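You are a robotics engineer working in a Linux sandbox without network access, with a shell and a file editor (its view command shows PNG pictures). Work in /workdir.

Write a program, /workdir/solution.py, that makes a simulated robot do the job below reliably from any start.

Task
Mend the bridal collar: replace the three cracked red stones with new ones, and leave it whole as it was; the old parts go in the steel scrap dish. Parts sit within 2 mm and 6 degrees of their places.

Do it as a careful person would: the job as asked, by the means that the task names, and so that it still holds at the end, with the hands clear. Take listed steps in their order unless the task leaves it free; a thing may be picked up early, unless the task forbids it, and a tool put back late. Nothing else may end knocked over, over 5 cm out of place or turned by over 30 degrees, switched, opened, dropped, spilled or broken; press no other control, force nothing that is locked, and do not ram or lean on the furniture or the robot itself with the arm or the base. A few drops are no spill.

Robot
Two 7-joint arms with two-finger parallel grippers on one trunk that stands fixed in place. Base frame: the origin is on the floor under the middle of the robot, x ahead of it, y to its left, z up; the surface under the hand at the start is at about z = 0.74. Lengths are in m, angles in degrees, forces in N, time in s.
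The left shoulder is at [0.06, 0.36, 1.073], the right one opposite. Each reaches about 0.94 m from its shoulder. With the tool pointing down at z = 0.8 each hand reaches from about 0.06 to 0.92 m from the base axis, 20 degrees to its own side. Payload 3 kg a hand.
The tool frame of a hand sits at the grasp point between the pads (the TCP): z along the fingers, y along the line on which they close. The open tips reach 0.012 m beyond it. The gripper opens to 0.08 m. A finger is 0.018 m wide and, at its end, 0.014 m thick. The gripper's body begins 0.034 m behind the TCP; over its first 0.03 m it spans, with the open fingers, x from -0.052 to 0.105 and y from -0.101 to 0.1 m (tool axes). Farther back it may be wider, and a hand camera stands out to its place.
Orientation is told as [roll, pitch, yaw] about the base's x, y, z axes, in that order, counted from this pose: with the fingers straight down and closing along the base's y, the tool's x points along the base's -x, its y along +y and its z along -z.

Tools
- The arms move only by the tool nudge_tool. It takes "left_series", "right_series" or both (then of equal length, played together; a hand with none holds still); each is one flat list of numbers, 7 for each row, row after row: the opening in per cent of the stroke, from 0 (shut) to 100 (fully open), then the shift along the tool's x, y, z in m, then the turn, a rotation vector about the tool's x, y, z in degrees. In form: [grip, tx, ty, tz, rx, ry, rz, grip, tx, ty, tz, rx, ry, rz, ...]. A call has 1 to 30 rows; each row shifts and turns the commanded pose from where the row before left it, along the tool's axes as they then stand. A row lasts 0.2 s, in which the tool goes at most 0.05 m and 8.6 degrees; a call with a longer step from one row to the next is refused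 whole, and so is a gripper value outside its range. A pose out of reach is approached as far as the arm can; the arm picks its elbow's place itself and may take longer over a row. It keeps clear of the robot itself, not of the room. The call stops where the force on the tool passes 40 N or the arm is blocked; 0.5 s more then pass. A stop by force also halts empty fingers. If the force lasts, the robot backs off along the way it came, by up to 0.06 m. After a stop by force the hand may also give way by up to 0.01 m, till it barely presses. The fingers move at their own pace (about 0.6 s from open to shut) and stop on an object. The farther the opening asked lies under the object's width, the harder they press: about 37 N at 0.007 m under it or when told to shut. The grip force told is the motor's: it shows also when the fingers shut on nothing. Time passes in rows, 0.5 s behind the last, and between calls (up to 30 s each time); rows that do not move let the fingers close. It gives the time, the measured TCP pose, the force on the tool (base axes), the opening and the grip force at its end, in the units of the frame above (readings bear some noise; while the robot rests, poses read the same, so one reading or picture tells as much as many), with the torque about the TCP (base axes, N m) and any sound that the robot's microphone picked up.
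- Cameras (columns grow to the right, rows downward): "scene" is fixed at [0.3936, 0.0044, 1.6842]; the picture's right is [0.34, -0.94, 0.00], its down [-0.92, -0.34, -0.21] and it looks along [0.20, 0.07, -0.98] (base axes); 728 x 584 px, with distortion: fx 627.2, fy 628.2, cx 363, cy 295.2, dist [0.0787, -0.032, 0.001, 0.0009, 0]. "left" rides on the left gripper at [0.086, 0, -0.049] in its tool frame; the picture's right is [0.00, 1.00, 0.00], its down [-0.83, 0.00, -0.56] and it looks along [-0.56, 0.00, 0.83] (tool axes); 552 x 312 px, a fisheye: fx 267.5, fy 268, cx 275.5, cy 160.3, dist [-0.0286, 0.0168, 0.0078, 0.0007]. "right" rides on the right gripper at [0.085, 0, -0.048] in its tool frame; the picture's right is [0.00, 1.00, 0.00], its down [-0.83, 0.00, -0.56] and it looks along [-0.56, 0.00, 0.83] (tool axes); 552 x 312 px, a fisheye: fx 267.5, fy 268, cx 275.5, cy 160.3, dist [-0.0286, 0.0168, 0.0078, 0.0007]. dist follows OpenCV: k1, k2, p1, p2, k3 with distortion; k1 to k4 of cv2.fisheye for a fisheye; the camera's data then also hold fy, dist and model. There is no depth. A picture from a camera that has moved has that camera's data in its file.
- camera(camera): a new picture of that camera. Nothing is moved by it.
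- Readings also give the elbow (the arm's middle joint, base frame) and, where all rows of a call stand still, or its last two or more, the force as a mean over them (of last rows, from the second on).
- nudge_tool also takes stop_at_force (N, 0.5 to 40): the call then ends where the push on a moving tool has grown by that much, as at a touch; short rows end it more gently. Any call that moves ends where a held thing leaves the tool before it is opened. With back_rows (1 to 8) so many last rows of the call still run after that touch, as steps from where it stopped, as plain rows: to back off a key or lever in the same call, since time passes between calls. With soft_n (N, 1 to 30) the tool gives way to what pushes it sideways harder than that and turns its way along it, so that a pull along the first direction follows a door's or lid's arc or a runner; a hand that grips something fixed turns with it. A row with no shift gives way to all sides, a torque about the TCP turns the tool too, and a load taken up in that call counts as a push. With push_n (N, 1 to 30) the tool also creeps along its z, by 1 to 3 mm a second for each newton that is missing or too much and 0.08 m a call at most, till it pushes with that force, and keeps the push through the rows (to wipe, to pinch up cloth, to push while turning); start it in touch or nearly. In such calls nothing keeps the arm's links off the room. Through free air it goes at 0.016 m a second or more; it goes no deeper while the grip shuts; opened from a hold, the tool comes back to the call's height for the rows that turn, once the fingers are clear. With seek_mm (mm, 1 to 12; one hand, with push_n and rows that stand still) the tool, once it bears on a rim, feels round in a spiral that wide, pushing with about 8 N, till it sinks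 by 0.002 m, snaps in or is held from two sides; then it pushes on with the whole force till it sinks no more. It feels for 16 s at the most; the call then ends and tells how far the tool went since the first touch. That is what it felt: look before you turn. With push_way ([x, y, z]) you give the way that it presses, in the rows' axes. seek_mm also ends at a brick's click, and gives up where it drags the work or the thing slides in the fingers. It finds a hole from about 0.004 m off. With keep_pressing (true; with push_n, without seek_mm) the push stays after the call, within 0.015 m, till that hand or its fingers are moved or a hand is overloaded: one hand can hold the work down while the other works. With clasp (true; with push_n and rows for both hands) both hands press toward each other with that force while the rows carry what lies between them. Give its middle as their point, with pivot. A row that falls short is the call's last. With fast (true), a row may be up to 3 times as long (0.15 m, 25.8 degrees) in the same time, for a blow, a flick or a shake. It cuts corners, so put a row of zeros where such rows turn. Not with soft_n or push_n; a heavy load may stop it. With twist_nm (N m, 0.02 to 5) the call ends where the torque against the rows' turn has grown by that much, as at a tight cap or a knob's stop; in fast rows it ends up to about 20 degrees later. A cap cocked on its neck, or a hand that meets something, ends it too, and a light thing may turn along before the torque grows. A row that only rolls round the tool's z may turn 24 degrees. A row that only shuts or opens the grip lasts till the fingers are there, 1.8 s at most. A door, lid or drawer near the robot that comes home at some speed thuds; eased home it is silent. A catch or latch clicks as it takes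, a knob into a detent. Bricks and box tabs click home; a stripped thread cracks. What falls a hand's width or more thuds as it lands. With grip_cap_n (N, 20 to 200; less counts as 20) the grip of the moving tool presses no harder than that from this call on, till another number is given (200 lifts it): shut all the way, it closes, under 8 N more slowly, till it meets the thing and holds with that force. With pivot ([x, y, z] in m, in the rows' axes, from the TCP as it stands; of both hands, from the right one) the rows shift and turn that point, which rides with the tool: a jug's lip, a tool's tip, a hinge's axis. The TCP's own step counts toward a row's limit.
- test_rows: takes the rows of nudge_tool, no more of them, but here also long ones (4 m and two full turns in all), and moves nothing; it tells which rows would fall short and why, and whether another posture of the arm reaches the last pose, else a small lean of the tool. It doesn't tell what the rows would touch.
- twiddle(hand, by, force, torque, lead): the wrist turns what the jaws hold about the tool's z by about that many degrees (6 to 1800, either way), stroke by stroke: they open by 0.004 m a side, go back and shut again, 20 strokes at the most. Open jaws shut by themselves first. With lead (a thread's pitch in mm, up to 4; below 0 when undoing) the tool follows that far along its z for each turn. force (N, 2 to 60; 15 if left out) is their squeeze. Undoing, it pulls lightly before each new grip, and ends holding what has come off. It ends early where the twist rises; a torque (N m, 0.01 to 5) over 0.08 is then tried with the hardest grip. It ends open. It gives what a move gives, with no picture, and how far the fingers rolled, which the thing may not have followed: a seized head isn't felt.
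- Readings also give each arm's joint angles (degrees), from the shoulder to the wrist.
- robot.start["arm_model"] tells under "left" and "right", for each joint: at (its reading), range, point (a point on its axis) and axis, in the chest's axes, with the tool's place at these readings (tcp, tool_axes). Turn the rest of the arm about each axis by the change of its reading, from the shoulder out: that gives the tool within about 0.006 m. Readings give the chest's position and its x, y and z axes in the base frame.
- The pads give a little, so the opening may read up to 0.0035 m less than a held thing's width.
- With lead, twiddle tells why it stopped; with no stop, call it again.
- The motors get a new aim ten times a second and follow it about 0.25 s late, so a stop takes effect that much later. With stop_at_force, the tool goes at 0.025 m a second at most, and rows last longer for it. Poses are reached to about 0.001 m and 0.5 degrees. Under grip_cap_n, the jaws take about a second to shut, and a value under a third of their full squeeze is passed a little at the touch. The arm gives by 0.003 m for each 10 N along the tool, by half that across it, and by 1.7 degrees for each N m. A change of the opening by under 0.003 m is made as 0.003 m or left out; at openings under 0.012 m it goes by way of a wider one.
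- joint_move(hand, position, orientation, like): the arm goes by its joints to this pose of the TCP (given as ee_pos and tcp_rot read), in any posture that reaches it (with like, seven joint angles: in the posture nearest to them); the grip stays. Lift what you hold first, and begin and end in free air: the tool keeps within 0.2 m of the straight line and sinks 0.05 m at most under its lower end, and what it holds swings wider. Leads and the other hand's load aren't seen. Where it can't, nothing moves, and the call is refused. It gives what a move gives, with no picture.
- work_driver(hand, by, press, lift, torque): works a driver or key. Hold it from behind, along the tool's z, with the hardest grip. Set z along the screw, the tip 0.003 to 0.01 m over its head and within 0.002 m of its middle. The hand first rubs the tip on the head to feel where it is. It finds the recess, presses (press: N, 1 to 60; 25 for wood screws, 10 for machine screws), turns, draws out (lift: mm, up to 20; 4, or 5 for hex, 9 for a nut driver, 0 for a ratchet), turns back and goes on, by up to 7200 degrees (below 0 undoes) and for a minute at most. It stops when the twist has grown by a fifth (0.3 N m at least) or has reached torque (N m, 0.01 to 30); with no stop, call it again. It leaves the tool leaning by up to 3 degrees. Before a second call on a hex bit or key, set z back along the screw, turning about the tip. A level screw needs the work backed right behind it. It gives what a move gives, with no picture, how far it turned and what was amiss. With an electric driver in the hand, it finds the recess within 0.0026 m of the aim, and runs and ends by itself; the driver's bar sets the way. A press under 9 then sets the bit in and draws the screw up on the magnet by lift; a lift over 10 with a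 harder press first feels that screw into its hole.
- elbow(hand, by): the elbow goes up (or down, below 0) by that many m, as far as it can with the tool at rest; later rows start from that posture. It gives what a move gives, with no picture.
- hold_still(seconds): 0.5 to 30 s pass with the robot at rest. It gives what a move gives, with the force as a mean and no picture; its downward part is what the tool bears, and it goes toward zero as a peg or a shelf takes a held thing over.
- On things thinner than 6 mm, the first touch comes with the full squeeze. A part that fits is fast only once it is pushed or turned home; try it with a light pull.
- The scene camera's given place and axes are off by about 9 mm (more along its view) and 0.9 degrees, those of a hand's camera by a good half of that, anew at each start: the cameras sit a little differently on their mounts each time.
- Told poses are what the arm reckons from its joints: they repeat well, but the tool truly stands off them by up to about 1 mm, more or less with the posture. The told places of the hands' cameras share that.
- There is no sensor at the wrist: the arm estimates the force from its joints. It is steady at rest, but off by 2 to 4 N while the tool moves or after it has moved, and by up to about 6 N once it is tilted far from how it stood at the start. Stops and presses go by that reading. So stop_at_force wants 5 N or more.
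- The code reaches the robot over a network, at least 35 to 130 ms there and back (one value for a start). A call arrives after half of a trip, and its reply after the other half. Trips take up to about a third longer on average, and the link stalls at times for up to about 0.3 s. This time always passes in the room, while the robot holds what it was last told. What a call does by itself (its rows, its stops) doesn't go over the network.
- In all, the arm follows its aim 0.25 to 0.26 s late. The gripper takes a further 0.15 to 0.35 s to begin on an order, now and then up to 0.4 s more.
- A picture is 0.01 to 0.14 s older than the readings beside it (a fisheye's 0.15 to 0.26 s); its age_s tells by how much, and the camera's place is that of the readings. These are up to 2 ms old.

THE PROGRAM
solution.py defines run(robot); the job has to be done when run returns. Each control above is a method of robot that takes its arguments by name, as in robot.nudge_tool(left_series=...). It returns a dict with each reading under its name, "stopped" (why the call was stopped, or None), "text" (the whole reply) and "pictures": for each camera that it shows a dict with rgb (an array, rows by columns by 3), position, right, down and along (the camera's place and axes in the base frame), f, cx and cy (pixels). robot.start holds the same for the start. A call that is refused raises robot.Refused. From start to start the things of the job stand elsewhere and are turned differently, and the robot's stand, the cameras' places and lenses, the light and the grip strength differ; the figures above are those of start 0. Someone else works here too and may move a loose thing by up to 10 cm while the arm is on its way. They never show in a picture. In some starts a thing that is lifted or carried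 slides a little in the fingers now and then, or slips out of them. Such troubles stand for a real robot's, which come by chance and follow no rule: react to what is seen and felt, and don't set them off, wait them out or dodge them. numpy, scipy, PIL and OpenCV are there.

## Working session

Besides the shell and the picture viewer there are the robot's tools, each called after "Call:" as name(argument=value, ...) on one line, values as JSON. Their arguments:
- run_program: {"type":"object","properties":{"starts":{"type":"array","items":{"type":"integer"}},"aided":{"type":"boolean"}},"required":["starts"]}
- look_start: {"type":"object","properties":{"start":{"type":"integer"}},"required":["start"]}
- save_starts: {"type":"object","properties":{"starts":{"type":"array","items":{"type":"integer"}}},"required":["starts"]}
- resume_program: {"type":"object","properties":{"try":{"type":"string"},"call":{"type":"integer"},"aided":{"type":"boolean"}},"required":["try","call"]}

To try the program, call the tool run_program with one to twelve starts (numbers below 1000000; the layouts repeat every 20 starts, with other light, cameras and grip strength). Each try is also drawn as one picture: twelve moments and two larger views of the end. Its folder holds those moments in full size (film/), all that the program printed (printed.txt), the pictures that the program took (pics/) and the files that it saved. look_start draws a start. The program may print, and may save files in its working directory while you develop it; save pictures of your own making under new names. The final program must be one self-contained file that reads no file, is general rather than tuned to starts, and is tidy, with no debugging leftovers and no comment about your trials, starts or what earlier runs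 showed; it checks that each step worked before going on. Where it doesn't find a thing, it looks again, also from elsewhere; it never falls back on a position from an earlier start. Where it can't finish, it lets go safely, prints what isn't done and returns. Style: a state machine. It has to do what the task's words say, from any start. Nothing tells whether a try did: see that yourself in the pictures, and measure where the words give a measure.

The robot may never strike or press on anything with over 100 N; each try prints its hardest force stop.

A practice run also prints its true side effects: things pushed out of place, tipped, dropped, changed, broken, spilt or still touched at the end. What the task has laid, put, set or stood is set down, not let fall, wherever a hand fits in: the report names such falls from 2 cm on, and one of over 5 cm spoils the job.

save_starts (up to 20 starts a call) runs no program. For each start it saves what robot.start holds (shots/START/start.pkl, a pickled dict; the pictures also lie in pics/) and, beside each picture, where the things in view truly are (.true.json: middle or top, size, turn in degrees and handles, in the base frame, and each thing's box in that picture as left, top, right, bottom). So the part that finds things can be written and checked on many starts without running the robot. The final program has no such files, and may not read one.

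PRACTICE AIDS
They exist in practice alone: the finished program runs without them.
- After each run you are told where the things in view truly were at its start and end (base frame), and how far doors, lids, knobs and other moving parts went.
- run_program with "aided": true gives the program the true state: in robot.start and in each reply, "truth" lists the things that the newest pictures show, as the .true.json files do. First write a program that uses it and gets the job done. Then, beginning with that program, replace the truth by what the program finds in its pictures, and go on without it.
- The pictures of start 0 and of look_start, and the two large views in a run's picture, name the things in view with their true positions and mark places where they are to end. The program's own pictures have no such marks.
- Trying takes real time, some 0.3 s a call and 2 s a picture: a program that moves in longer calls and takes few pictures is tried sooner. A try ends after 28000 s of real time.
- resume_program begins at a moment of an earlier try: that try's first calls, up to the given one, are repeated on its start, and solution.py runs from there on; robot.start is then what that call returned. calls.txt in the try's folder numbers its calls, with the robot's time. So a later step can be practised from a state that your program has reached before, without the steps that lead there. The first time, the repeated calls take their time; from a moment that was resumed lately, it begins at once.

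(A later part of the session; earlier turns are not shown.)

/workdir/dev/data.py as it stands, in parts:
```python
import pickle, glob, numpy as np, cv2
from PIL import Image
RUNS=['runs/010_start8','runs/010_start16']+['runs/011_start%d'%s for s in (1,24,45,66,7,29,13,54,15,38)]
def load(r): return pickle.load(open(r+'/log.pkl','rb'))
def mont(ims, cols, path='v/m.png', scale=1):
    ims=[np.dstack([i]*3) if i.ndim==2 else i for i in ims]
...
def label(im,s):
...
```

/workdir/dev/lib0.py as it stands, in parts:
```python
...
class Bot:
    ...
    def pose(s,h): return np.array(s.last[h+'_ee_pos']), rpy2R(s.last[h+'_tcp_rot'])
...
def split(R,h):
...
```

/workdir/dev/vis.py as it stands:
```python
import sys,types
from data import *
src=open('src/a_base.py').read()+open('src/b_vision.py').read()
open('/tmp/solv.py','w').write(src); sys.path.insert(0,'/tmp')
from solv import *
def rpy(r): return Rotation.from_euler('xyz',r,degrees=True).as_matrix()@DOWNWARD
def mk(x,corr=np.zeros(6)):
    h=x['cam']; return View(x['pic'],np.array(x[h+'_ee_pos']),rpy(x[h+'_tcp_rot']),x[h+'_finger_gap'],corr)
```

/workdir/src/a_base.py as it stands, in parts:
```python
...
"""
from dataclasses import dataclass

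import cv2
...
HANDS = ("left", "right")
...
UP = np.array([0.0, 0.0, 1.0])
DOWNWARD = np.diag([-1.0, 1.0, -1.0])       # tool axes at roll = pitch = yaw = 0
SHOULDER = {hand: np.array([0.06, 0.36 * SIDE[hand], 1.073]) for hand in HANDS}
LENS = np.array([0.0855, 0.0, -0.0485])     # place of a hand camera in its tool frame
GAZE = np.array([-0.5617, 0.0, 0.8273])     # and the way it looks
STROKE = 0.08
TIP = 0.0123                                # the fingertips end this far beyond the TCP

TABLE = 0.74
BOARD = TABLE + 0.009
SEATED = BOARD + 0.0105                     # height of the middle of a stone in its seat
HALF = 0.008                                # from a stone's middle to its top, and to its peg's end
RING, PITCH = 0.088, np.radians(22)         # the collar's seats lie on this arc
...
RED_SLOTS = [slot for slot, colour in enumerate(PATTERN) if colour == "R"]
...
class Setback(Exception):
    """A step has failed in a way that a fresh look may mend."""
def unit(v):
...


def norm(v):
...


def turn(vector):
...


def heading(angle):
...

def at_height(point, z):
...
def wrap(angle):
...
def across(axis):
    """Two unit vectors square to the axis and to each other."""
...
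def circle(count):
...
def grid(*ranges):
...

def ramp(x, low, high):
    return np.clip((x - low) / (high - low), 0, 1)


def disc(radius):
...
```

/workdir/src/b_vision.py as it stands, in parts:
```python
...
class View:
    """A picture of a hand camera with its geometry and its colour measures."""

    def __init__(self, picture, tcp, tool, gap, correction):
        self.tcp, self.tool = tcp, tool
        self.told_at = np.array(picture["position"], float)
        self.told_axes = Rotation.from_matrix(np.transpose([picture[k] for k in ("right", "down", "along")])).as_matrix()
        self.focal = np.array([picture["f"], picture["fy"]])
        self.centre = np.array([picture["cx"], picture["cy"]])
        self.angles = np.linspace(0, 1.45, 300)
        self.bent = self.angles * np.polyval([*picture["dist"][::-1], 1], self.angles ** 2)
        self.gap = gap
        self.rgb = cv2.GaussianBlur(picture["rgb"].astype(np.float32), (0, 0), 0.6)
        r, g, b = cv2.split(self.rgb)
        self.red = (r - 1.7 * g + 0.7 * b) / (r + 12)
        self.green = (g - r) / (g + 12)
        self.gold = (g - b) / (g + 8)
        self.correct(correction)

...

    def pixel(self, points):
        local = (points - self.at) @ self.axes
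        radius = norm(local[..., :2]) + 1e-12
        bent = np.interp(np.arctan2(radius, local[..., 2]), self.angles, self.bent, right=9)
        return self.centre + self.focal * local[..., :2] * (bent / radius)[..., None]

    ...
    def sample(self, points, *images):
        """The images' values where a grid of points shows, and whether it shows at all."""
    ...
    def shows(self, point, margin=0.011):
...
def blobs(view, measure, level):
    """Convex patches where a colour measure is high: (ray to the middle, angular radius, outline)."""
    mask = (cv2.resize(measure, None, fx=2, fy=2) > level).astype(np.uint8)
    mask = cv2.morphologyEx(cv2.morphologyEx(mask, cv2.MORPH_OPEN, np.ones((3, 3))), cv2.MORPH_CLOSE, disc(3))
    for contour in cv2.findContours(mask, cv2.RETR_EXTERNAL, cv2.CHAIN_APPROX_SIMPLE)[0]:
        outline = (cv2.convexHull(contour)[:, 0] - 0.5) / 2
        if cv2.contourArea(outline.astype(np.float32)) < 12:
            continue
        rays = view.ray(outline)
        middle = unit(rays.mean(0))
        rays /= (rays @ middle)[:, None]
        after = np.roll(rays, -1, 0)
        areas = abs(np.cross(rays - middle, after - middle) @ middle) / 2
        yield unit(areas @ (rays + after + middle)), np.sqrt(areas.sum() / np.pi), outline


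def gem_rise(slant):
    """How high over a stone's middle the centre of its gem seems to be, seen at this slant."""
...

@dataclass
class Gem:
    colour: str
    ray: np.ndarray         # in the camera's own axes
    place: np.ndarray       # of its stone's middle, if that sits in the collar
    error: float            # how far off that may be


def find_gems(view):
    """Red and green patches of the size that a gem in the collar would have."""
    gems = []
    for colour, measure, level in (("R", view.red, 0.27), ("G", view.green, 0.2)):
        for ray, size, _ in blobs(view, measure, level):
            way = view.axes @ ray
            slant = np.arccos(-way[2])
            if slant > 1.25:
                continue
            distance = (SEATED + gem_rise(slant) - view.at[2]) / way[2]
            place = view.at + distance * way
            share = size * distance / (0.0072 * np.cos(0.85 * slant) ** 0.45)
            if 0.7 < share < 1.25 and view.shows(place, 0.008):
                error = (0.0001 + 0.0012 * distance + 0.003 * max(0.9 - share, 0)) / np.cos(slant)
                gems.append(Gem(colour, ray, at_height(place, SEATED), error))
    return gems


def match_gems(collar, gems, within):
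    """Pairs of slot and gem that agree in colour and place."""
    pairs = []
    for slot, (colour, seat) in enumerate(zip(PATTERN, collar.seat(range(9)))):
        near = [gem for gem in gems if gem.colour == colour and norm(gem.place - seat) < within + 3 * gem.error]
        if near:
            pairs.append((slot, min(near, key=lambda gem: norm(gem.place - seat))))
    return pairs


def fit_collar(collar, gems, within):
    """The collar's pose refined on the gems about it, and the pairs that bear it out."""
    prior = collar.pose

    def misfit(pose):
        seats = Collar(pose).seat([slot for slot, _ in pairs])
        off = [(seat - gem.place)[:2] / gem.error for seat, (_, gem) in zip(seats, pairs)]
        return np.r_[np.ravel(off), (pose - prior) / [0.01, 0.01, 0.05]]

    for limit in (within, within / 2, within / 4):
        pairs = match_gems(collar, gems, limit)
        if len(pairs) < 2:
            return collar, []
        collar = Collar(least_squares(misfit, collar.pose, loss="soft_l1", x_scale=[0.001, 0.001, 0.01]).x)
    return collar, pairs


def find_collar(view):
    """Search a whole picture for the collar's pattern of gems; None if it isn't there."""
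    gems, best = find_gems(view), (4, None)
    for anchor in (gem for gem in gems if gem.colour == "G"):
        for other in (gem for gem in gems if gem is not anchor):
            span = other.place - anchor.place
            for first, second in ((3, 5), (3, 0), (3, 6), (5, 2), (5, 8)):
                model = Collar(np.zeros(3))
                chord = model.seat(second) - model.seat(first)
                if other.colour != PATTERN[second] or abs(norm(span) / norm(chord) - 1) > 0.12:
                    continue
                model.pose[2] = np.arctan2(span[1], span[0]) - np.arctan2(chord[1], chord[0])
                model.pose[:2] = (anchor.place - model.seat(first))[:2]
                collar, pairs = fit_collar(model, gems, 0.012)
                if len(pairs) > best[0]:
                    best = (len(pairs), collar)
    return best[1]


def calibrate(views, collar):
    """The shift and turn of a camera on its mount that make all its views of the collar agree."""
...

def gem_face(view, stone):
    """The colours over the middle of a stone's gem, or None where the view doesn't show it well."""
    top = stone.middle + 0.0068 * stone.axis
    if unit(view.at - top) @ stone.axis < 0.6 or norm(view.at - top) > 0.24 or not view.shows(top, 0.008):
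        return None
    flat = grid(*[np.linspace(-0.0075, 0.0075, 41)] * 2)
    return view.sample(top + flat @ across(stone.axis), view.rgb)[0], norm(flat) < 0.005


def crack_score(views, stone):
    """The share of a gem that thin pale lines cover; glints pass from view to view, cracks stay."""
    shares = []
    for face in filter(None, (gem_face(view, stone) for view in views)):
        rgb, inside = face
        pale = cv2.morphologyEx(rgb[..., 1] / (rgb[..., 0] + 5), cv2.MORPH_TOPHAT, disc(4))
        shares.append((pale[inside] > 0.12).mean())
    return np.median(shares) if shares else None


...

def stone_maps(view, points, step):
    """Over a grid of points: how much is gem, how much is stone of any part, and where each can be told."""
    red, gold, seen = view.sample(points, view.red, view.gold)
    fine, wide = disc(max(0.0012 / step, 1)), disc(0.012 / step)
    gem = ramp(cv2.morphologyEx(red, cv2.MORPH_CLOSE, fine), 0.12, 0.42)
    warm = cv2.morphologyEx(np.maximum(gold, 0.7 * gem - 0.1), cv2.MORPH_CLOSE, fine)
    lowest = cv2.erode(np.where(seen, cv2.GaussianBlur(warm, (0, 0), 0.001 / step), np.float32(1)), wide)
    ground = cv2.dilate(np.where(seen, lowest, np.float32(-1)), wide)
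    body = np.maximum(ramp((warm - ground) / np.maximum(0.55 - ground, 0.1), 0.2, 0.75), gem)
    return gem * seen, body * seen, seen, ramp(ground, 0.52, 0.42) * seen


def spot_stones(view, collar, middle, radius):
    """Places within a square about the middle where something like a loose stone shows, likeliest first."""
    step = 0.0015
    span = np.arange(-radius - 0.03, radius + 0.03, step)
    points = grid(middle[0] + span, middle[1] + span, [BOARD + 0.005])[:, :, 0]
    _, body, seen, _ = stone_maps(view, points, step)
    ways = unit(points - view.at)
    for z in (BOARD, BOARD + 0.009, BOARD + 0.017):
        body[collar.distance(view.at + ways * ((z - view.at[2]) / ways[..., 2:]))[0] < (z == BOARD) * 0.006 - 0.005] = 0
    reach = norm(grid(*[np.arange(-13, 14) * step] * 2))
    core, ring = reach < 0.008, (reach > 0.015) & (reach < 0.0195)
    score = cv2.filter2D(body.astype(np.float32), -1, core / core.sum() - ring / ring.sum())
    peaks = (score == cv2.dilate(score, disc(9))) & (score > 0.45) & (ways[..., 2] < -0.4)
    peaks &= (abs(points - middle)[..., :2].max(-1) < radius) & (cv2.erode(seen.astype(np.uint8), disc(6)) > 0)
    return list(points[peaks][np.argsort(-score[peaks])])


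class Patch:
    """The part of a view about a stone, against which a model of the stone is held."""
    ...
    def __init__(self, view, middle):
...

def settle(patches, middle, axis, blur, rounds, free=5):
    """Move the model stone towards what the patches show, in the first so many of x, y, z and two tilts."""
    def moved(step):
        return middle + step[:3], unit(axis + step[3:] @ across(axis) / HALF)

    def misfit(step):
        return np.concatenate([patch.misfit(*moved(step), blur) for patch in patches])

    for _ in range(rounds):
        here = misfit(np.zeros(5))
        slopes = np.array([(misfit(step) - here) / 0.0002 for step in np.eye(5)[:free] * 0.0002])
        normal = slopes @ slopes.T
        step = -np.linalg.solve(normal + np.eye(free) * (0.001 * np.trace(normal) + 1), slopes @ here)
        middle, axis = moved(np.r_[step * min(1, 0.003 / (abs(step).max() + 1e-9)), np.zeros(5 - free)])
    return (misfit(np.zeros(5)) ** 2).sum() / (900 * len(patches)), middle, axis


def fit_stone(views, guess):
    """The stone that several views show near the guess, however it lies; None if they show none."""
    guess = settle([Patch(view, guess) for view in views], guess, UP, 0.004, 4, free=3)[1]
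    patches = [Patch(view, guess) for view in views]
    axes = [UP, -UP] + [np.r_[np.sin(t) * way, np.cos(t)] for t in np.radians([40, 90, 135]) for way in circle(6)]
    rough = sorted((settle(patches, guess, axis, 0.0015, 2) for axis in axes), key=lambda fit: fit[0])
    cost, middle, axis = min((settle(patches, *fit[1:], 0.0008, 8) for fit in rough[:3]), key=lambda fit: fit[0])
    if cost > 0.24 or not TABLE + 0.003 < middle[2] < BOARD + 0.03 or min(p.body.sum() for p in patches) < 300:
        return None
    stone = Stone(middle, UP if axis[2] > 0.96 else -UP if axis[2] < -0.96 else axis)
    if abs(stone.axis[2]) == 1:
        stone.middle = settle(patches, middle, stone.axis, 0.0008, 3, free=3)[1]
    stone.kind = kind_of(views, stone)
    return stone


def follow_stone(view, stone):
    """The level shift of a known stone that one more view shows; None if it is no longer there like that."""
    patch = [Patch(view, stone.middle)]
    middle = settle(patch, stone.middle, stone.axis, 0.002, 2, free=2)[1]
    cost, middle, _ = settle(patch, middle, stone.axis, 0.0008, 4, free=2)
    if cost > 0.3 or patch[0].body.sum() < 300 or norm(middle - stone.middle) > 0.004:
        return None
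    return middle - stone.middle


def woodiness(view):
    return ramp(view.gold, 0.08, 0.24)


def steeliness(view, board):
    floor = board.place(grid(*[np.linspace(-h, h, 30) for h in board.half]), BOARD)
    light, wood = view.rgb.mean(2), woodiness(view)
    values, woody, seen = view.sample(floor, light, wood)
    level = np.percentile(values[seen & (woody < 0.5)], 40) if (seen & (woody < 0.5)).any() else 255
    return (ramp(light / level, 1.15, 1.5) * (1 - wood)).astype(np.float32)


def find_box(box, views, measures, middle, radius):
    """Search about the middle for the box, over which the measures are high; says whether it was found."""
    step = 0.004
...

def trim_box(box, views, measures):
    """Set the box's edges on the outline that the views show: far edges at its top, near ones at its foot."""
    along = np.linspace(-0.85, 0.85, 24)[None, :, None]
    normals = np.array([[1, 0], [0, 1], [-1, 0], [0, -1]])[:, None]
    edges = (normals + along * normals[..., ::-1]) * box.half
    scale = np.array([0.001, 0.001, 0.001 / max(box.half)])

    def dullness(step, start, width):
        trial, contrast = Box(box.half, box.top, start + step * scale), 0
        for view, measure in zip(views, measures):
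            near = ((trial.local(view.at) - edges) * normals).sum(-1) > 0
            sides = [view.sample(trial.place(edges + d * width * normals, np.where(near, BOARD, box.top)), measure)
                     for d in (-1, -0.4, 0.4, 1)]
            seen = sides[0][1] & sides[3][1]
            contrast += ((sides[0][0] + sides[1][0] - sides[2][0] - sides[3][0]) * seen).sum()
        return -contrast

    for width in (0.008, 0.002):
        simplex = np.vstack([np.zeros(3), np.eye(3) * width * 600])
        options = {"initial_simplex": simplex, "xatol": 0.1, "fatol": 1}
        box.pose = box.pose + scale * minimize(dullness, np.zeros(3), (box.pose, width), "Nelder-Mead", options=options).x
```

```bash
cd /workdir; python3 - <<'E'
s=open('src/a_base.py').read()
s=s.replace("from dataclasses import dataclass\n","from dataclasses import dataclass, replace\nfrom itertools import product\n")
s=s.replace('''LENS = np.array([0.0855, 0.0, -0.0485])     # place of a hand camera in its tool frame
GAZE = np.array([-0.5617, 0.0, 0.8273])     # and the way it looks
STROKE = 0.08
''','''STROKE = 0.08
AJAR = 0.026                                # the opening with which the fingers go round a stone
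''')
s=s.replace('''HALF = 0.008 ''','''HOVER = BOARD + 0.042                       # height at which a stone is carried, clear of everything
HALF = 0.008 ''')
s=s.replace('''def ramp(''','''def attitude(yaw, lean=(0.0, 0.0)):
    """Tool axes: pointing down and turned by the yaw, then the wrist leaned over that way."""
    return turn([-lean[1], lean[0], 0.0]) @ turn(UP * yaw) @ DOWNWARD


def pitched(yaw, pitch):
    """Tool axes pitched about the closing line; a pitch over zero raises the camera."""
    return attitude(yaw, pitch * heading(yaw))


def ramp(''')
a=s.index('@dataclass\nclass Collar'); 
s=s[:a]+'''@dataclass
class Collar:
    pose: np.ndarray = None     # x, y of the arc's centre, and the bearing of the middle seat
    top = BOARD + 0.003
    radius = RING + 0.017

    def outward(self, slot):
        return heading(self.pose[2] + (np.asarray(slot) - 4) * PITCH)

    def seat(self, slot):
        """Where the middle of a stone is when it sits in this slot."""
        return at_height(self.pose, SEATED) + RING * self.outward(slot)

    def distance(self, points):
        """Level distance from the band, below zero over it."""
        offset = points[..., :2] - self.pose[:2]
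        past = abs(wrap(np.arctan2(offset[..., 1], offset[..., 0]) - self.pose[2])) - 4.45 * PITCH
        return np.maximum(abs(norm(offset) - RING) - 0.017, past * RING)


@dataclass
class Box:
    half: tuple                 # half lengths of the sides
    top: float
    pose: np.ndarray = None     # x, y, yaw

    @property
    def radius(self):
        return np.hypot(*self.half)

    def axes(self):
        return turn(UP * self.pose[2])[:2, :2]

    def local(self, points):
        return (points[..., :2] - self.pose[:2]) @ self.axes()

    def place(self, local, z):
        flat = self.pose[:2] + np.asarray(local) @ self.axes().T
        return np.concatenate([flat, np.broadcast_to(z, flat.shape[:-1])[..., None]], -1)

    def distance(self, points):
        """Level distance from the outline, below zero inside it."""
        over = abs(self.local(points)) - self.half
        return norm(np.maximum(over, 0)) + np.minimum(over.max(-1), 0)


@dataclass(eq=False)
class Stone:
    middle: np.ndarray
    axis: np.ndarray = None     # from the peg to the gem; None until seen from close by
    kind: str = "unknown"       # "new", "cracked", "other", or "unknown" while its gem is hidden

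    def tilt(self):
        """In degrees: 0 on its peg, 180 on its gem."""
        return np.degrees(np.arccos(np.clip(self.axis[2], -1, 1)))

    def rest_height(self):
        """How high its middle is over a flat top when it touches that, tilted as it is."""
        rims = np.array([[0.004, HALF], [0.009, 0.0037], [0.0083, -0.0045], [0.0022, -HALF]])
        return (rims[:, 0] * norm(self.axis[:2]) - rims[:, 1] * self.axis[2]).max()


@dataclass
class Camera:
    """How a camera sits on its hand, and the gains that take out its colour cast."""
    lens: np.ndarray
    axes: np.ndarray            # right, down and along as columns, in the tool frame
    gains: np.ndarray

    def moved(self, change):
        return Camera(self.lens + change[:3], self.axes @ turn(change[3:6]), self.gains)


'''
open('src/a_base.py','w').write(s)

s=open('src/b_vision.py').read()
a=s.index('    def __init__(self, picture'); b=s.index('    def pixel(')
s=s[:a]+'''    def __init__(self, picture, camera, tcp, tool, gap):
        self.tcp, self.tool = tcp, tool
        self.at, self.axes = tcp + tool @ camera.lens, tool @ camera.axes
        self.focal = np.array([picture["f"], picture["fy"]])
        self.centre = np.array([picture["cx"], picture["cy"]])
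        self.angles = np.linspace(0, 1.45, 300)
        self.bent = self.angles * np.polyval([*picture["dist"][::-1], 1], self.angles ** 2)
        self.rgb = cv2.GaussianBlur((picture["rgb"] * camera.gains).astype(np.float32), (0, 0), 0.6)
        r, g, b = cv2.split(self.rgb)
        self.red = (r - 1.7 * g + 0.7 * b) / (r + 12)
        self.green = (g - r) / (g + 12)
        self.gold = (g - b) / (g + 8)
        self.warm = ramp((r - b) / (r + 8), 0.1, 0.3)       # wood or gold
        self.clear = cv2.erode((self.rgb.max(2) > 4).astype(np.uint8), disc(2))
        finger = grid([-0.012, 0.012], [-0.002, 0.016], [TIP, -0.03]).reshape(-1, 3)
        link = grid([-0.015, 0.015], [0.0, 0.035], [-0.03]).reshape(-1, 3)
        for side in (-1, 1):
            corners = (np.vstack([finger, link]) + [0, gap / 2, 0]) * [1, side, 1]
            cv2.fillConvexPoly(self.clear, cv2.convexHull(self.pixel(tcp + corners @ tool.T).astype(np.int32)), 0)

'''+s[b:]
s=s.replace('''(ray to the middle, angular radius, outline)."""''','''the ray to the middle of each, and its angular radius."""''').replace("np.sqrt(areas.sum() / np.pi), outline","np.sqrt(areas.sum() / np.pi)").replace("for ray, size, _ in","for ray, size in")
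s=s.replace("if 0.7 < share < 1.25","if 0.62 < share < 1.25")
s=s.replace('''    ray: np.ndarray         # in the camera's own axes
    place: np.ndarray       # of its stone's middle, if that sits in the collar
    error: float            # how far off that may be''','''    ray: np.ndarray             # in the camera's own axes
    place: np.ndarray           # of its stone's middle, if that sits in the collar
    error: float                # how far off that may be''')
a=s.index('def find_collar'); b=s.index('def gem_face')
s=s[:a]+'''def calibrate(camera, views, collar):
    """The camera, set on its hand so that all its views of the collar agree, and the collar as they show it."""
    seen = [(i, slot, gem.ray) for i, view in enumerate(views) for slot, gem in fit_collar(collar, find_gems(view), 0.018)[1]]
    if len(seen) < 3.5 * len(views):
        raise Setback("too few gems were seen to calibrate a camera")
    index, slots, rays = map(np.array, zip(*seen))
    tcps, tools = np.array([view.tcp for view in views])[index], np.array([view.tool for view in views])[index]

    def misfit(p):
        trial, play = camera.moved(p), p[9:].reshape(-1, 3)     # each posture has a small error of its own
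        ways = np.einsum("nij,nj->ni", tools @ trial.axes, rays)
        to_gem = Collar(p[6:9]).seat(slots) + gem_rise(np.arccos(-ways[:, 2]))[:, None] * UP
        to_gem -= tcps + tools @ trial.lens + play[index]
        off = np.cross(to_gem, ways) / (0.0001 + 0.001 * norm(to_gem))[:, None]
        return np.r_[p[:3] / 0.006, p[3:6] / 0.009, p[9:] / 0.0004, off.ravel()]

    start = np.r_[np.zeros(6), collar.pose, np.zeros(3 * len(views))]
    fit = least_squares(misfit, start, loss="soft_l1", f_scale=1.5, x_scale=0.001)
    if np.percentile(abs(fit.fun), 85) > 2.5 or abs(fit.x[9:]).max() > 0.003:
        raise Setback("the views of the collar don't agree")
    return camera.moved(fit.x), Collar(fit.x[6:9])


'''+s[b:]
s=s.replace('''def gem_face(view, stone):
    """The colours over the middle of a stone's gem, or None where the view doesn't show it well."""
    top = stone.middle + 0.0068 * stone.axis
    if unit(view.at - top) @ stone.axis < 0.6 or norm(view.at - top) > 0.24 or not view.shows(top, 0.008):
        return None
    flat = grid(*[np.linspace(-0.0075, 0.0075, 41)] * 2)
    return view.sample(top + flat @ across(stone.axis), view.rgb)[0], norm(flat) < 0.005
''','''FACE = grid(*[np.linspace(-0.0075, 0.0075, 41)] * 2)
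FACE_MIDDLE = norm(FACE) < 0.005


def gem_faces(views, stone):
    """The face of a stone's gem as the best few of the views show it."""
    top = stone.middle + 0.0068 * stone.axis
    good = [view for view in views if unit(view.at - top) @ stone.axis > 0.55 and view.shows(top, 0.007)]
    good.sort(key=lambda view: norm(view.at - top) / (unit(view.at - top) @ stone.axis))
    return [view.sample(top + FACE @ across(stone.axis), view.rgb)[0] for view in good[:3]]
''')
a=s.index('def crack_score'); b=s.index('def stone_maps')
s=s[:a]+'''def crack_share(faces):
    """The share of a gem that thin pale lines cover; glints pass from view to view, cracks stay."""
    lines = [cv2.morphologyEx(face[..., 1] / (face[..., 0] + 5), cv2.MORPH_TOPHAT, disc(5)) for face in faces]
    return np.percentile([(line[FACE_MIDDLE] > 0.1).mean() for line in lines], 35) if faces else 0.0


def kind_of(views, stone):
    faces = gem_faces(views, stone)
    if not faces:
        return "unknown"
    pixels = np.vstack([face[FACE_MIDDLE] for face in faces])
    r, g, b = pixels[np.argsort(pixels[:, 1] / (pixels[:, 0] + 5))[:len(pixels) // 3]].mean(0)
    if r - 1.7 * g + 0.7 * b < 0.35 * r or b - g > 0.19 * (r - g):
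        return "other"
    return "cracked" if crack_share(faces) > 0.17 else "new"


'''+s[b:]
s=s.replace('''    warm = cv2.morphologyEx(np.maximum(gold, 0.7 * gem - 0.1), cv2.MORPH_CLOSE, fine)
    lowest = cv2.erode(np.where(seen, cv2.GaussianBlur(warm, (0, 0), 0.001 / step), np.float32(1)), wide)''','''    rich = cv2.morphologyEx(np.maximum(gold, 0.7 * gem - 0.1), cv2.MORPH_CLOSE, fine)
    lowest = cv2.erode(np.where(seen, cv2.GaussianBlur(rich, (0, 0), 0.001 / step), np.float32(1)), wide)''').replace("ramp((warm - ground)","ramp((rich - ground)")
a=s.index('def spot_stones'); b=s.index('    reach = norm(grid(')
s=s[:a]+'''def spot_stones(view, collar, filled, middle, radius):
    """Places within a square about the middle where something like a loose stone shows, likeliest first."""
    step = 0.0015
    span = np.arange(-radius - 0.03, radius + 0.03, step)
    points = grid(middle[0] + span, middle[1] + span, [BOARD + 0.005])[:, :, 0]
    gem, body, seen, _ = stone_maps(view, points, step)
    ways = unit(points - view.at)
    foot, waist, crown = (view.at + ways * ((z - view.at[2]) / ways[..., 2:]) for z in (BOARD, SEATED, SEATED + 0.005))
    body = np.where((collar.distance(foot) < 0.001) | (collar.distance(waist) < -0.005), gem, body)
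    for seat in collar.seat(filled):
        body[norm((crown - seat)[..., :2]) < 0.012] = 0
'''+s[b:]
a=s.index('def settle'); b=s.index('def fit_stone')
s=s[:a]+'''def settle(patches, middle, axis, blur, rounds, shifts=np.eye(3), tilting=False):
    """Move the model stone along the given ways towards what the patches show: misfit, middle and axis."""
    count = len(shifts) + 2 * tilting

    def moved(step):
        swing = step[-2:] @ across(axis) / HALF if tilting else 0
        return middle + step[:len(shifts)] @ shifts, unit(axis + swing)

    def misfit(step):
        return np.concatenate([patch.misfit(*moved(step), blur) for patch in patches])

    for _ in range(rounds):
        here = misfit(np.zeros(count))
        slopes = np.array([(misfit(step) - here) / 0.0002 for step in np.eye(count) * 0.0002])
        normal = slopes @ slopes.T
        step = -np.linalg.solve(normal + np.eye(count) * (0.001 * np.trace(normal) + 1), slopes @ here)
        middle, axis = moved(step * min(1, 0.003 / (abs(step).max() + 1e-9)))
    return (misfit(np.zeros(count)) ** 2).sum() / (900 * len(patches)), middle, axis


'''+s[b:]
a=s.index('def fit_stone'); b=s.index('def trim_box')
s=s[:a]+'''def fit_stone(views, guess):
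    """The stone that several views show near the guess, however it lies; None if they show none."""
    guess = settle([Patch(view, guess) for view in views], guess, UP, 0.004, 4)[1]
    patches = [Patch(view, guess) for view in views]
    axes = [UP, -UP] + [np.r_[np.sin(t) * way, np.cos(t)] for t in np.radians([40, 90, 135]) for way in circle(6)]
    rough = sorted((settle(patches, guess, axis, 0.0015, 2, tilting=True) for axis in axes), key=lambda fit: fit[0])
    fine = [settle(patches, *fit[1:], 0.0008, 8, tilting=True) for fit in rough[:3]]
    cost, middle, axis = min(fine, key=lambda fit: fit[0])
    if cost > 0.24 or not TABLE + 0.003 < middle[2] < BOARD + 0.03 or min(p.body.sum() for p in patches) < 300:
        return None
    if abs(axis[2]) > 0.96:
        _, middle, axis = settle(patches, middle, UP * np.sign(axis[2]), 0.0008, 3)
    return Stone(middle, axis, kind_of(views, Stone(middle, axis)))


def follow_stone(view, stone, shifts, gem_only=False):
    """How far along the given ways one view shows a known stone to be off; None if it doesn't show it."""
    patch = Patch(view, stone.middle)
    if gem_only:
        patch.body_weight = patch.body_weight * 0
    middle = settle([patch], stone.middle, stone.axis, 0.002, 3, shifts)[1]
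    cost, middle, _ = settle([patch], middle, stone.axis, 0.0008, 4, shifts)
    if cost > 0.3 or (patch.gem if gem_only else patch.body).sum() < 150 or norm(middle - stone.middle) > 0.006:
        return None
    return middle - stone.middle


def board_colour(view, board):
    floor = board.place(grid(*[np.linspace(-half, half, 40) for half in board.half]), BOARD)
    rgb, warm, seen = view.sample(floor, view.rgb, view.warm)
    bare = seen & (warm < 0.7)
    if bare.sum() < 20:
        raise Setback("the board isn't in view")
    return np.percentile(rgb[bare], 40, axis=0)


def steeliness(view, board):
    """High where the picture is grey, and lighter than the board."""
    return (ramp(view.rgb.mean(2) / board_colour(view, board).mean(), 1.15, 1.5) * (1 - view.warm)).astype(np.float32)


def locate(shape, views, measures, middle, radius, yaws):
    """Search about the middle for the shape, over which the measures are high; None if it isn't there."""
    step = 0.004
    span = np.arange(-radius - shape.radius, radius + shape.radius, step)
    points = grid(middle[0] + span, middle[1] + span, [shape.top])[:, :, 0]
    total, weight = 0, 1e-9
    for view, measure in zip(views, measures):
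        values, seen = view.sample(points, measure)
        share = seen * unit(view.at - points)[..., 2] ** 6
        total, weight = total + share * (values - 0.5), weight + share
    picture, near = (total / weight).astype(np.float32), abs(points[..., :2] - middle[:2]).max(-1) < radius
    size = int((shape.radius + 0.016) / step)
    cells, best, found = grid(*[np.arange(-size, size + 1) * step] * 2), 0.42, None
    for yaw in np.radians(yaws):
        distance = replace(shape, pose=np.array([0, 0, yaw])).distance(cells)
        inside, outside = (distance < 0) & (distance > -0.03), (distance > 0) & (distance < 0.016)
        score = near * cv2.filter2D(picture, -1, inside / inside.sum() - outside / outside.sum())
        if score.max() > best:
            best, found = score.max(), replace(shape, pose=np.r_[points.reshape(-1, 3)[score.argmax(), :2], yaw])
    return found


'''+s[b:]
s=s.replace('''    """Set the box's edges on the outline that the views show: far edges at its top, near ones at its foot."""''','''    """The box with its edges set on the outline that the views show: far ones at its top, near ones at its foot."""''')
s=s.replace("trial, contrast = Box(box.half, box.top, start + step * scale), 0","trial, contrast = replace(box, pose=start + step * scale), 0")
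s=s.replace('''        box.pose = box.pose + scale * minimize(dullness, np.zeros(3), (box.pose, width), "Nelder-Mead", options=options).x
''','''        step = minimize(dullness, np.zeros(3), (box.pose, width), "Nelder-Mead", options=options).x
        box = replace(box, pose=box.pose + step * scale)
    return box
''')
open('src/b_vision.py','w').write(s)

s=open('dev/vis.py').read()
a=s.index('def mk(')
s=s[:a]+'''def cam0(L,h):
    x=[x for x in L if x['cam']==h][0]; p=x['pic']; R=rpy(x[h+'_tcp_rot'])
    return Camera((p['position']-x[h+'_ee_pos'])@R,Rotation.from_matrix(R.T@np.transpose([p['right'],p['down'],p['along']])).as_matrix(),np.ones(3))
def mk(x,cam):
    h=x['cam']; return View(x['pic'],cam,np.array(x[h+'_ee_pos']),rpy(x[h+'_tcp_rot']),x[h+'_finger_gap'])
def loadcams(): return {k:Camera(*v) for k,v in pickle.load(open('dev/cams.pkl','rb')).items()}
'''
open('dev/vis.py','w').write(s)
E
cat > dev/t9.py <<'E'
from vis import *
import time
TS=dict(pickle.load(open('dev/truthslots.pkl','rb'))); CAM={}; ims=[]; COL={}
for r in RUNS:
    L=load(r); t0=time.time()
    cam={h:cam0(L,h) for h in HANDS}
    sv=[mk(x,cam[x['cam']]) for x in L[:2]]
    board=locate(Box((0.122,0.314),BOARD),sv,[1-v.warm for v in sv],np.array([0.62,0.0]),0.3,range(-30,31,3))
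    for h,v in zip(HANDS,sv): c=board_colour(v,board); cam[h].gains=c.mean()/c
    sv=[mk(x,cam[x['cam']]) for x in L[:2]]
    col=locate(Collar(),sv,[v.warm for v in sv],board.pose,0.25,range(0,360,5))
    s=f'{r[9:]:8s}'+str((abs(col.seat(range(9))-TS[r])[:,:2].max(0)*1000).round(0))
    for h in HANDS:
        X=[x for x in L if x['cam']==h and x['tag']=='cal']
        cam[h],c=calibrate(cam[h],[mk(x,cam[h]) for x in X],col); CAM[r,h]=(cam[h].lens,cam[h].axes,cam[h].gains)
        COL[r,h]=c.pose
        if h=='left': col=c
        vs=[mk(x,cam[h]) for x in X]
        s+=f' {h[0]} '+' '.join('%.2f%s'%(crack_share(gem_faces(vs,Stone(c.seat(k),UP))),kind_of(vs,Stone(c.seat(k),UP))[0]) for k in RED_SLOTS)
    t1=time.time(); sv=[mk(x,cam[x['cam']]) for x in L[:2]]
    board=trim_box(board,sv,[1-v.warm for v in sv])
    m=[v.warm for v in sv]; block=trim_box(locate(Box((0.042,0.058),BOARD+0.012),sv,m,board.pose,0.35,range(-90,90,6)),sv,m)
    m=[steeliness(v,board) for v in sv]; dish=trim_box(locate(Box((0.045,0.055),BOARD+0.018),sv,m,board.pose,0.35,range(-90,90,6)),sv,m)
    t2=time.time()
    sp=[spot_stones(v,col,range(9),np.array([0.62,0.1,0]),0.45) for v in sv]
    d=[t for x in L for t in x.get('truth',[]) if t['name']=='dish'][0]
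    print(s,((dish.pose[:2]-d['top'][:2])*1000).round(),'t %.1f %.1f %.1f'%(t1-t0,t2-t1,time.time()-t2))
    xx,yy=np.meshgrid(0.98-np.arange(320)*0.002,0.66-np.arange(560)*0.002,indexing='ij')
    P=np.stack([xx,yy,np.full_like(xx,0.755)],-1)
    I=[v.sample(P,v.rgb) for v in sv]; I=[a*(0.4+0.6*b[...,None]) for a,b in I]
    I=np.clip(np.where((yy>-0.0)[...,None],I[0],I[1]),0,255).astype(np.uint8)
    for b in(board,block,dish): I[abs(b.distance(P))<0.001]=(0,255,255)
    I[abs(col.distance(P))<0.001]=(0,255,0)
    for k,ps in enumerate(sp):
        for p in ps: cv2.circle(I,(int((0.66-p[1])/0.002),int((0.98-p[0])/0.002)),9+3*k,(255,255*k,255-255*k),1)
    ims.append(label(I,r[9:]))
pickle.dump(CAM,open('dev/cams.pkl','wb')); pickle.dump(COL,open('dev/col.pkl','wb'))
mont(ims,3)
E
python3 dev/t9.py
```

```text
start8  [ 6. 11.] l 0.02n 0.54c 0.53c 0.03n 0.19c r 0.00n 0.00o 0.42c 0.01n 0.48c [1. 1.] t 0.9 0.3 0.5Traceback (most recent call last):
  File "/workdir/dev/t9.py", line 15, in <module>
    cam[h],c=calibrate(cam[h],[mk(x,cam[h]) for x in X],col); CAM[r,h]=(cam[h].lens,cam[h].axes,cam[h].gains)
             ~~~~~~~~~^^^^^^^^^^^^^^^^^^^^^^^^^^^^^^^^^^^^^^
  File "/tmp/solv.py", line 297, in calibrate
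    raise Setback("too few gems were seen to calibrate a camera")
solv.Setback: too few gems were seen to calibrate a camera
```

```bash
cd /workdir; python3 - <<'E'
s=open('src/b_vision.py').read()
s=s.replace('''def calibrate(''','''def snap_collar(rough, view):
    """The collar as its gems show it, given a pose that may be a good deal off."""
    gems = find_gems(view)
    fits = [fit_collar(Collar(rough.pose + [0, 0, np.radians(by)]), gems, 0.018) for by in (0, -7, 7, -14, 14)]
    collar, pairs = max(fits, key=lambda fit: len(fit[1]))
    if len(pairs) < 4:
        raise Setback("the collar's gems aren't where its band seemed to be")
    return collar


def calibrate(''').replace("fit_collar(collar, find_gems(view), 0.018)[1]]","fit_collar(collar, find_gems(view), 0.016)[1]]")
open('src/b_vision.py','w').write(s)
s=open('dev/t9.py').read()
s=s.replace("        cam[h],c=calibrate(","        if h=='left' or 1: col0=snap_collar(col,mk(X[0],cam[h]))\n        cam[h],c=calibrate(").replace("for x in X],col)","for x in X],col0)")
s=s.replace("    for h in HANDS:\n        X=","    print(s,end=''); s=''\n    for h in HANDS:\n        X=")
open('dev/t9.py','w').write(s)
E
python3 dev/t9.py
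```

```text
start8  [ 6. 11.] l 0.02n 0.55c 0.53c 0.03n 0.19c r 0.00n 0.00o 0.42c 0.01n 0.48c [1. 1.] t 0.9 0.3 0.5
start16 [46. 41.]Traceback (most recent call last):
  File "/workdir/dev/t9.py", line 16, in <module>
    if h=='left' or 1: col0=snap_collar(col,mk(X[0],cam[h]))
                            ~~~~~~~~~~~^^^^^^^^^^^^^^^^^^^^^
  File "/tmp/solv.py", line 299, in snap_collar
    raise Setback("the collar's gems aren't where its band seemed to be")
solv.Setback: the collar's gems aren't where its band seemed to be
```

```bash
cd /workdir; python3 - <<'E'
s=open('dev/t9.py').read()
s=s.replace("if h=='left' or 1: col0=snap_collar(col,mk(X[0],cam[h]))","v=mk(X[0],cam[h]); col0=locate(Collar(),[v],[v.warm],col.pose,0.05,range(0,360,5)); s+=str((abs(col0.seat(range(9))-TS[r])[:,:2].max()*1000).round()); col0=snap_collar(col0,v)")
open('dev/t9.py','w').write(s)
E
python3 dev/t9.py
```

```text
start8  [ 6. 11.]7.0 l 0.02n 0.55c 0.53c 0.03n 0.19c8.0 r 0.00n 0.00o 0.42c 0.01n 0.48c [1. 1.] t 1.1 0.3 0.5
start16 [46. 41.]8.0 l 0.03n 0.55c 0.45c 0.00n 0.16n4.0 r 0.00n 0.00o 0.35c 0.00n 0.45c [ 6. -0.] t 1.0 0.3 0.5
start1  [4. 5.]7.0 l 0.09n 0.57c 0.55c 0.04n 0.35c33.0 r 0.00n 0.00o 0.38c 0.00n 0.23c [ 1. -1.] t 1.0 0.3 0.6
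start24 [4. 4.]5.0 l 0.04n 0.56c 0.53c 0.02n 0.28c10.0 r 0.00n 0.00o 0.53c 0.03n 0.50c [-0.  0.] t 1.0 0.3 0.5
start45 [4. 2.]3.0 l 0.01n 0.54c 0.52c 0.04n 0.29c6.0 r 0.00n 0.00o 0.36c 0.02n 0.45c [-0.  2.] t 1.0 0.3 0.5
start66 [1. 2.]3.0 l 0.00n 0.54c 0.50c 0.06n 0.13n4.0 r 0.00n 0.00o 0.52c 0.03n 0.45c [-1.  1.] t 1.0 0.3 0.5
start7  [5. 3.]6.0 l 0.02n 0.51c 0.53c 0.02n 0.38c3.0 r 0.00n 0.00o 0.38c 0.00n 0.44c [2. 1.] t 1.0 0.3 0.5
start29 [7. 4.]5.0 l 0.05n 0.49c 0.53c 0.00n 0.36c4.0 r 0.01n 0.00o 0.50c 0.00n 0.33c [-1.  0.] t 1.0 0.3 0.6
start13 [3. 3.]4.0 l 0.00n 0.54c 0.52c 0.00n 0.10n7.0 r 0.00n 0.00o 0.52c 0.01n 0.48c [-1.  1.] t 1.1 0.3 0.6
start54 [24. 15.]48.0 l 0.02n 0.52c 0.52c 0.03n 0.29c46.0 r 0.00n 0.00o 0.26c 0.00n 0.50c [-1. -0.] t 1.1 0.3 0.6
start15 [4. 9.]6.0 l 0.00n 0.48c 0.52c 0.01n 0.34c9.0 r 0.00n 0.00o 0.33c 0.00n 0.51c [-1.  0.] t 1.1 0.3 0.6
start38 [5. 5.]Traceback (most recent call last):
  File "/workdir/dev/t9.py", line 17, in <module>
    cam[h],c=calibrate(cam[h],[mk(x,cam[h]) for x in X],col0); CAM[r,h]=(cam[h].lens,cam[h].axes,cam[h].gains)
             ~~~~~~~~~^^^^^^^^^^^^^^^^^^^^^^^^^^^^^^^^^^^^^^^
  File "/tmp/solv.py", line 307, in calibrate
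    raise Setback("too few gems were seen to calibrate a camera")
solv.Setback: too few gems were seen to calibrate a camera
```

```bash
cd /workdir; python3 - <<'E'
s=open('src/b_vision.py').read()
a=s.index('def snap_collar'); b=s.index('def calibrate')
s=s[:a]+'''def snap_collar(rough, view, turns=(0,)):
    """Like fit_collar, from a pose that may be 3 cm off, and turned by any of these degrees."""
    gems, trials = find_gems(view), [rough]
    for turned in (Collar(rough.pose + [0, 0, np.radians(by)]) for by in turns):
        for slot, gem in match_gems(turned, gems, 0.03):
            trials.append(Collar(turned.pose + gem.place - turned.seat(slot)))
    return fit_collar(max(trials, key=lambda trial: len(match_gems(trial, gems, 0.006))), gems, 0.014)


'''+s[b:]
s=s.replace("fit_collar(collar, find_gems(view), 0.016)[1]]","snap_collar(collar, view)[1]]")
open('src/b_vision.py','w').write(s)
s=open('dev/t9.py').read()
s=s.replace("col0=snap_collar(col0,v)","col0,prs=snap_collar(col0,v,range(-60,61,4)); s+='>%d,%.0f'%(len(prs),abs(col0.seat(range(9))-TS[r])[:,:2].max()*1000)")
open('dev/t9.py','w').write(s)
E
python3 dev/t9.py
```

```text
start8  [ 6. 11.]7.0>5,2 l 0.02n 0.55c 0.53c 0.03n 0.19c8.0>5,6 r 0.00n 0.00o 0.42c 0.01n 0.48c [0. 1.] t 1.2 0.3 0.6
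start16 [46. 41.]8.0>5,5 l 0.03n 0.55c 0.45c 0.00n 0.16n4.0>5,3 r 0.00n 0.00o 0.35c 0.00n 0.45c [ 6. -0.] t 1.2 0.3 0.5
start1  [4. 5.]7.0>7,4 l 0.09n 0.57c 0.55c 0.04n 0.35c33.0>5,8 r 0.00n 0.00o 0.38c 0.00n 0.23c [ 1. -1.] t 1.1 0.3 0.5
start24 [4. 4.]5.0>7,5 l 0.04n 0.55c 0.53c 0.02n 0.27c10.0>5,3 r 0.00n 0.00o 0.53c 0.03n 0.50c [-0.  0.] t 1.1 0.3 0.5
start45 [4. 2.]3.0>7,3 l 0.01n 0.55c 0.52c 0.04n 0.28c6.0>6,6 r 0.00n 0.00o 0.36c 0.02n 0.45c [-0.  2.] t 1.1 0.3 0.5
start66 [1. 2.]3.0>7,2 l 0.00n 0.54c 0.50c 0.06n 0.13n4.0>6,6 r 0.00n 0.00o 0.52c 0.03n 0.45c [-1.  1.] t 1.2 0.3 0.6
start7  [5. 3.]6.0>7,2 l 0.02n 0.51c 0.53c 0.02n 0.38c3.0>6,2 r 0.00n 0.00o 0.38c 0.00n 0.44c [2. 1.] t 1.2 0.3 0.6
start29 [7. 4.]5.0>7,1 l 0.05n 0.49c 0.53c 0.00n 0.36c4.0>6,3 r 0.01n 0.00o 0.50c 0.00n 0.33c [-1.  0.] t 1.2 0.3 0.5
start13 [3. 3.]4.0>7,3 l 0.00n 0.54c 0.52c 0.00n 0.10n7.0>6,2 r 0.00n 0.00o 0.52c 0.01n 0.48c [-1.  1.] t 1.1 0.3 0.5
start54 [24. 15.]48.0>6,4 l 0.02n 0.52c 0.52c 0.03n 0.29c46.0>4,29 r 0.00n 0.00o 0.26c 0.00n 0.50c [-1. -0.] t 1.0 0.3 0.5
start15 [4. 9.]6.0>7,6 l 0.00n 0.48c 0.52c 0.01n 0.34c9.0>5,6 r 0.00n 0.00o 0.33c 0.00n 0.51c [-1.  0.] t 1.1 0.3 0.5
start38 [5. 5.]Traceback (most recent call last):
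  File "/workdir/dev/t9.py", line 17, in <module>
    cam[h],c=calibrate(cam[h],[mk(x,cam[h]) for x in X],col0); CAM[r,h]=(cam[h].lens,cam[h].axes,cam[h].gains)
             ~~~~~~~~~^^^^^^^^^^^^^^^^^^^^^^^^^^^^^^^^^^^^^^^
  File "/tmp/solv.py", line 306, in calibrate
    raise Setback("too few gems were seen to calibrate a camera")
solv.Setback: too few gems were seen to calibrate a camera
```

View /workdir/v/m.png

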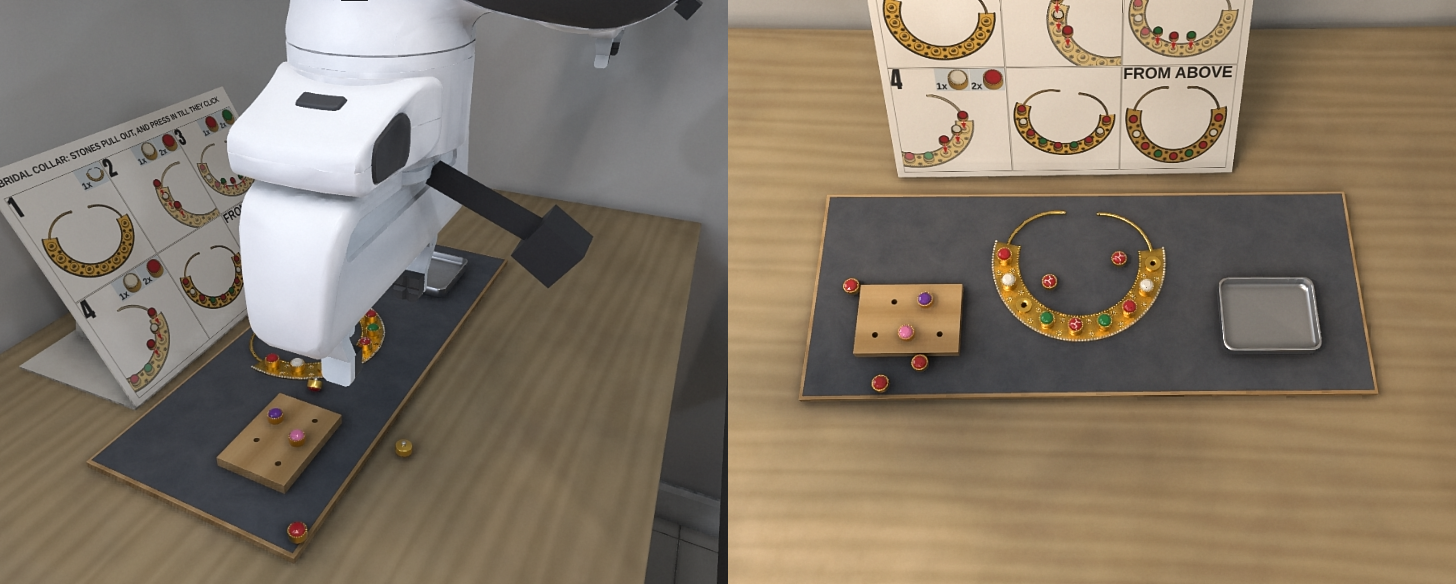

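```bash
cd /workdir; python3 - <<'E'
s=open('src/b_vision.py').read()
s=s.replace("def snap_collar(rough, view, turns=(0,)):","def snap_collar(rough, gems, turns=(0,)):").replace("    gems, trials = find_gems(view), [rough]\n","    trials = [rough]\n")
s=s.replace('''    return fit_collar(max(trials, key=lambda trial: len(match_gems(trial, gems, 0.006))), gems, 0.014)''','''    best = max(trials, key=lambda trial: sum(0.02 - norm(gem.place - trial.seat(slot)) for slot, gem in match_gems(trial, gems, 0.012)))
    return fit_collar(best, gems, (0.012, 0.012))''')
s=s.replace('''def fit_collar(collar, gems, within):''','''def fit_collar(collar, gems, limits=(0.012, 0.005, 0.002)):''').replace("    for limit in (within, within / 2, within / 4):","    for limit in limits:")
s=s.replace("snap_collar(collar, view)[1]]","snap_collar(collar, find_gems(view))[1]]")
open('src/b_vision.py','w').write(s)
s=open('dev/t9.py').read()
s=s.replace("snap_collar(col0,v,","snap_collar(col0,find_gems(v),")
open('dev/t9.py','w').write(s)
E
rm v/m.png; python3 dev/t9.py
```

```text
start8  [ 6. 11.]7.0>7,2 l 0.02n 0.54c 0.52c 0.03n 0.18c8.0>5,6 r 0.00n 0.00o 0.42c 0.01n 0.48c [1. 1.] t 1.1 0.3 0.6
start16 [46. 41.]8.0>5,5 l 0.03n 0.55c 0.45c 0.00n 0.16n4.0>5,3 r 0.00n 0.00o 0.36c 0.00n 0.46c [-0.  0.] t 1.1 0.3 0.6
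start1  [4. 5.]7.0>7,4 l 0.09n 0.57c 0.55c 0.04n 0.35c33.0>5,8 r 0.00n 0.00o 0.38c 0.00n 0.23c [ 0. -1.] t 1.1 0.3 0.5
start24 [4. 4.]5.0>7,5 l 0.03n 0.56c 0.52c 0.02n 0.28c10.0>5,3 r 0.00n 0.00o 0.53c 0.02n 0.50c [-0.  0.] t 1.1 0.3 0.5
start45 [4. 2.]3.0>7,3 l 0.01n 0.54c 0.52c 0.04n 0.29c6.0>6,6 r 0.00n 0.00o 0.36c 0.02n 0.45c [-0.  2.] t 1.1 0.3 0.5
start66 [1. 2.]3.0>7,2 l 0.00n 0.54c 0.50c 0.06n 0.13n4.0>6,6 r 0.00n 0.00o 0.52c 0.03n 0.45c [-1.  1.] t 1.1 0.3 0.5
start7  [5. 3.]6.0>7,2 l 0.02n 0.51c 0.53c 0.02n 0.38c3.0>6,2 r 0.00n 0.00o 0.38c 0.00n 0.44c [2. 1.] t 1.1 0.3 0.6
start29 [7. 4.]5.0>7,1 l 0.05n 0.49c 0.53c 0.00n 0.36c4.0>6,3 r 0.01n 0.00o 0.50c 0.00n 0.33c [-1.  0.] t 1.2 0.3 0.5
start13 [3. 3.]4.0>7,3 l 0.00n 0.54c 0.52c 0.00n 0.10n7.0>6,2 r 0.00n 0.00o 0.52c 0.01n 0.48c [-0.  1.] t 1.2 0.3 0.5
start54 [24. 15.]48.0>6,4 l 0.02n 0.52c 0.52c 0.03n 0.29c46.0>4,29 r 0.00n 0.00o 0.26c 0.00n 0.50c [-1. -0.] t 1.1 0.3 0.5
start15 [4. 9.]6.0>7,6 l 0.00n 0.48c 0.52c 0.01n 0.34c9.0>5,6 r 0.00n 0.00o 0.33c 0.00n 0.51c [-1.  0.] t 1.2 0.3 0.5
start38 [5. 5.]6.0>7,3 l 0.07n 0.52c 0.53c 0.05n 0.26c6.0>5,2 r 0.00n 0.00o 0.51c 0.02n 0.48c [-1.  0.] t 1.1 0.3 0.5
```

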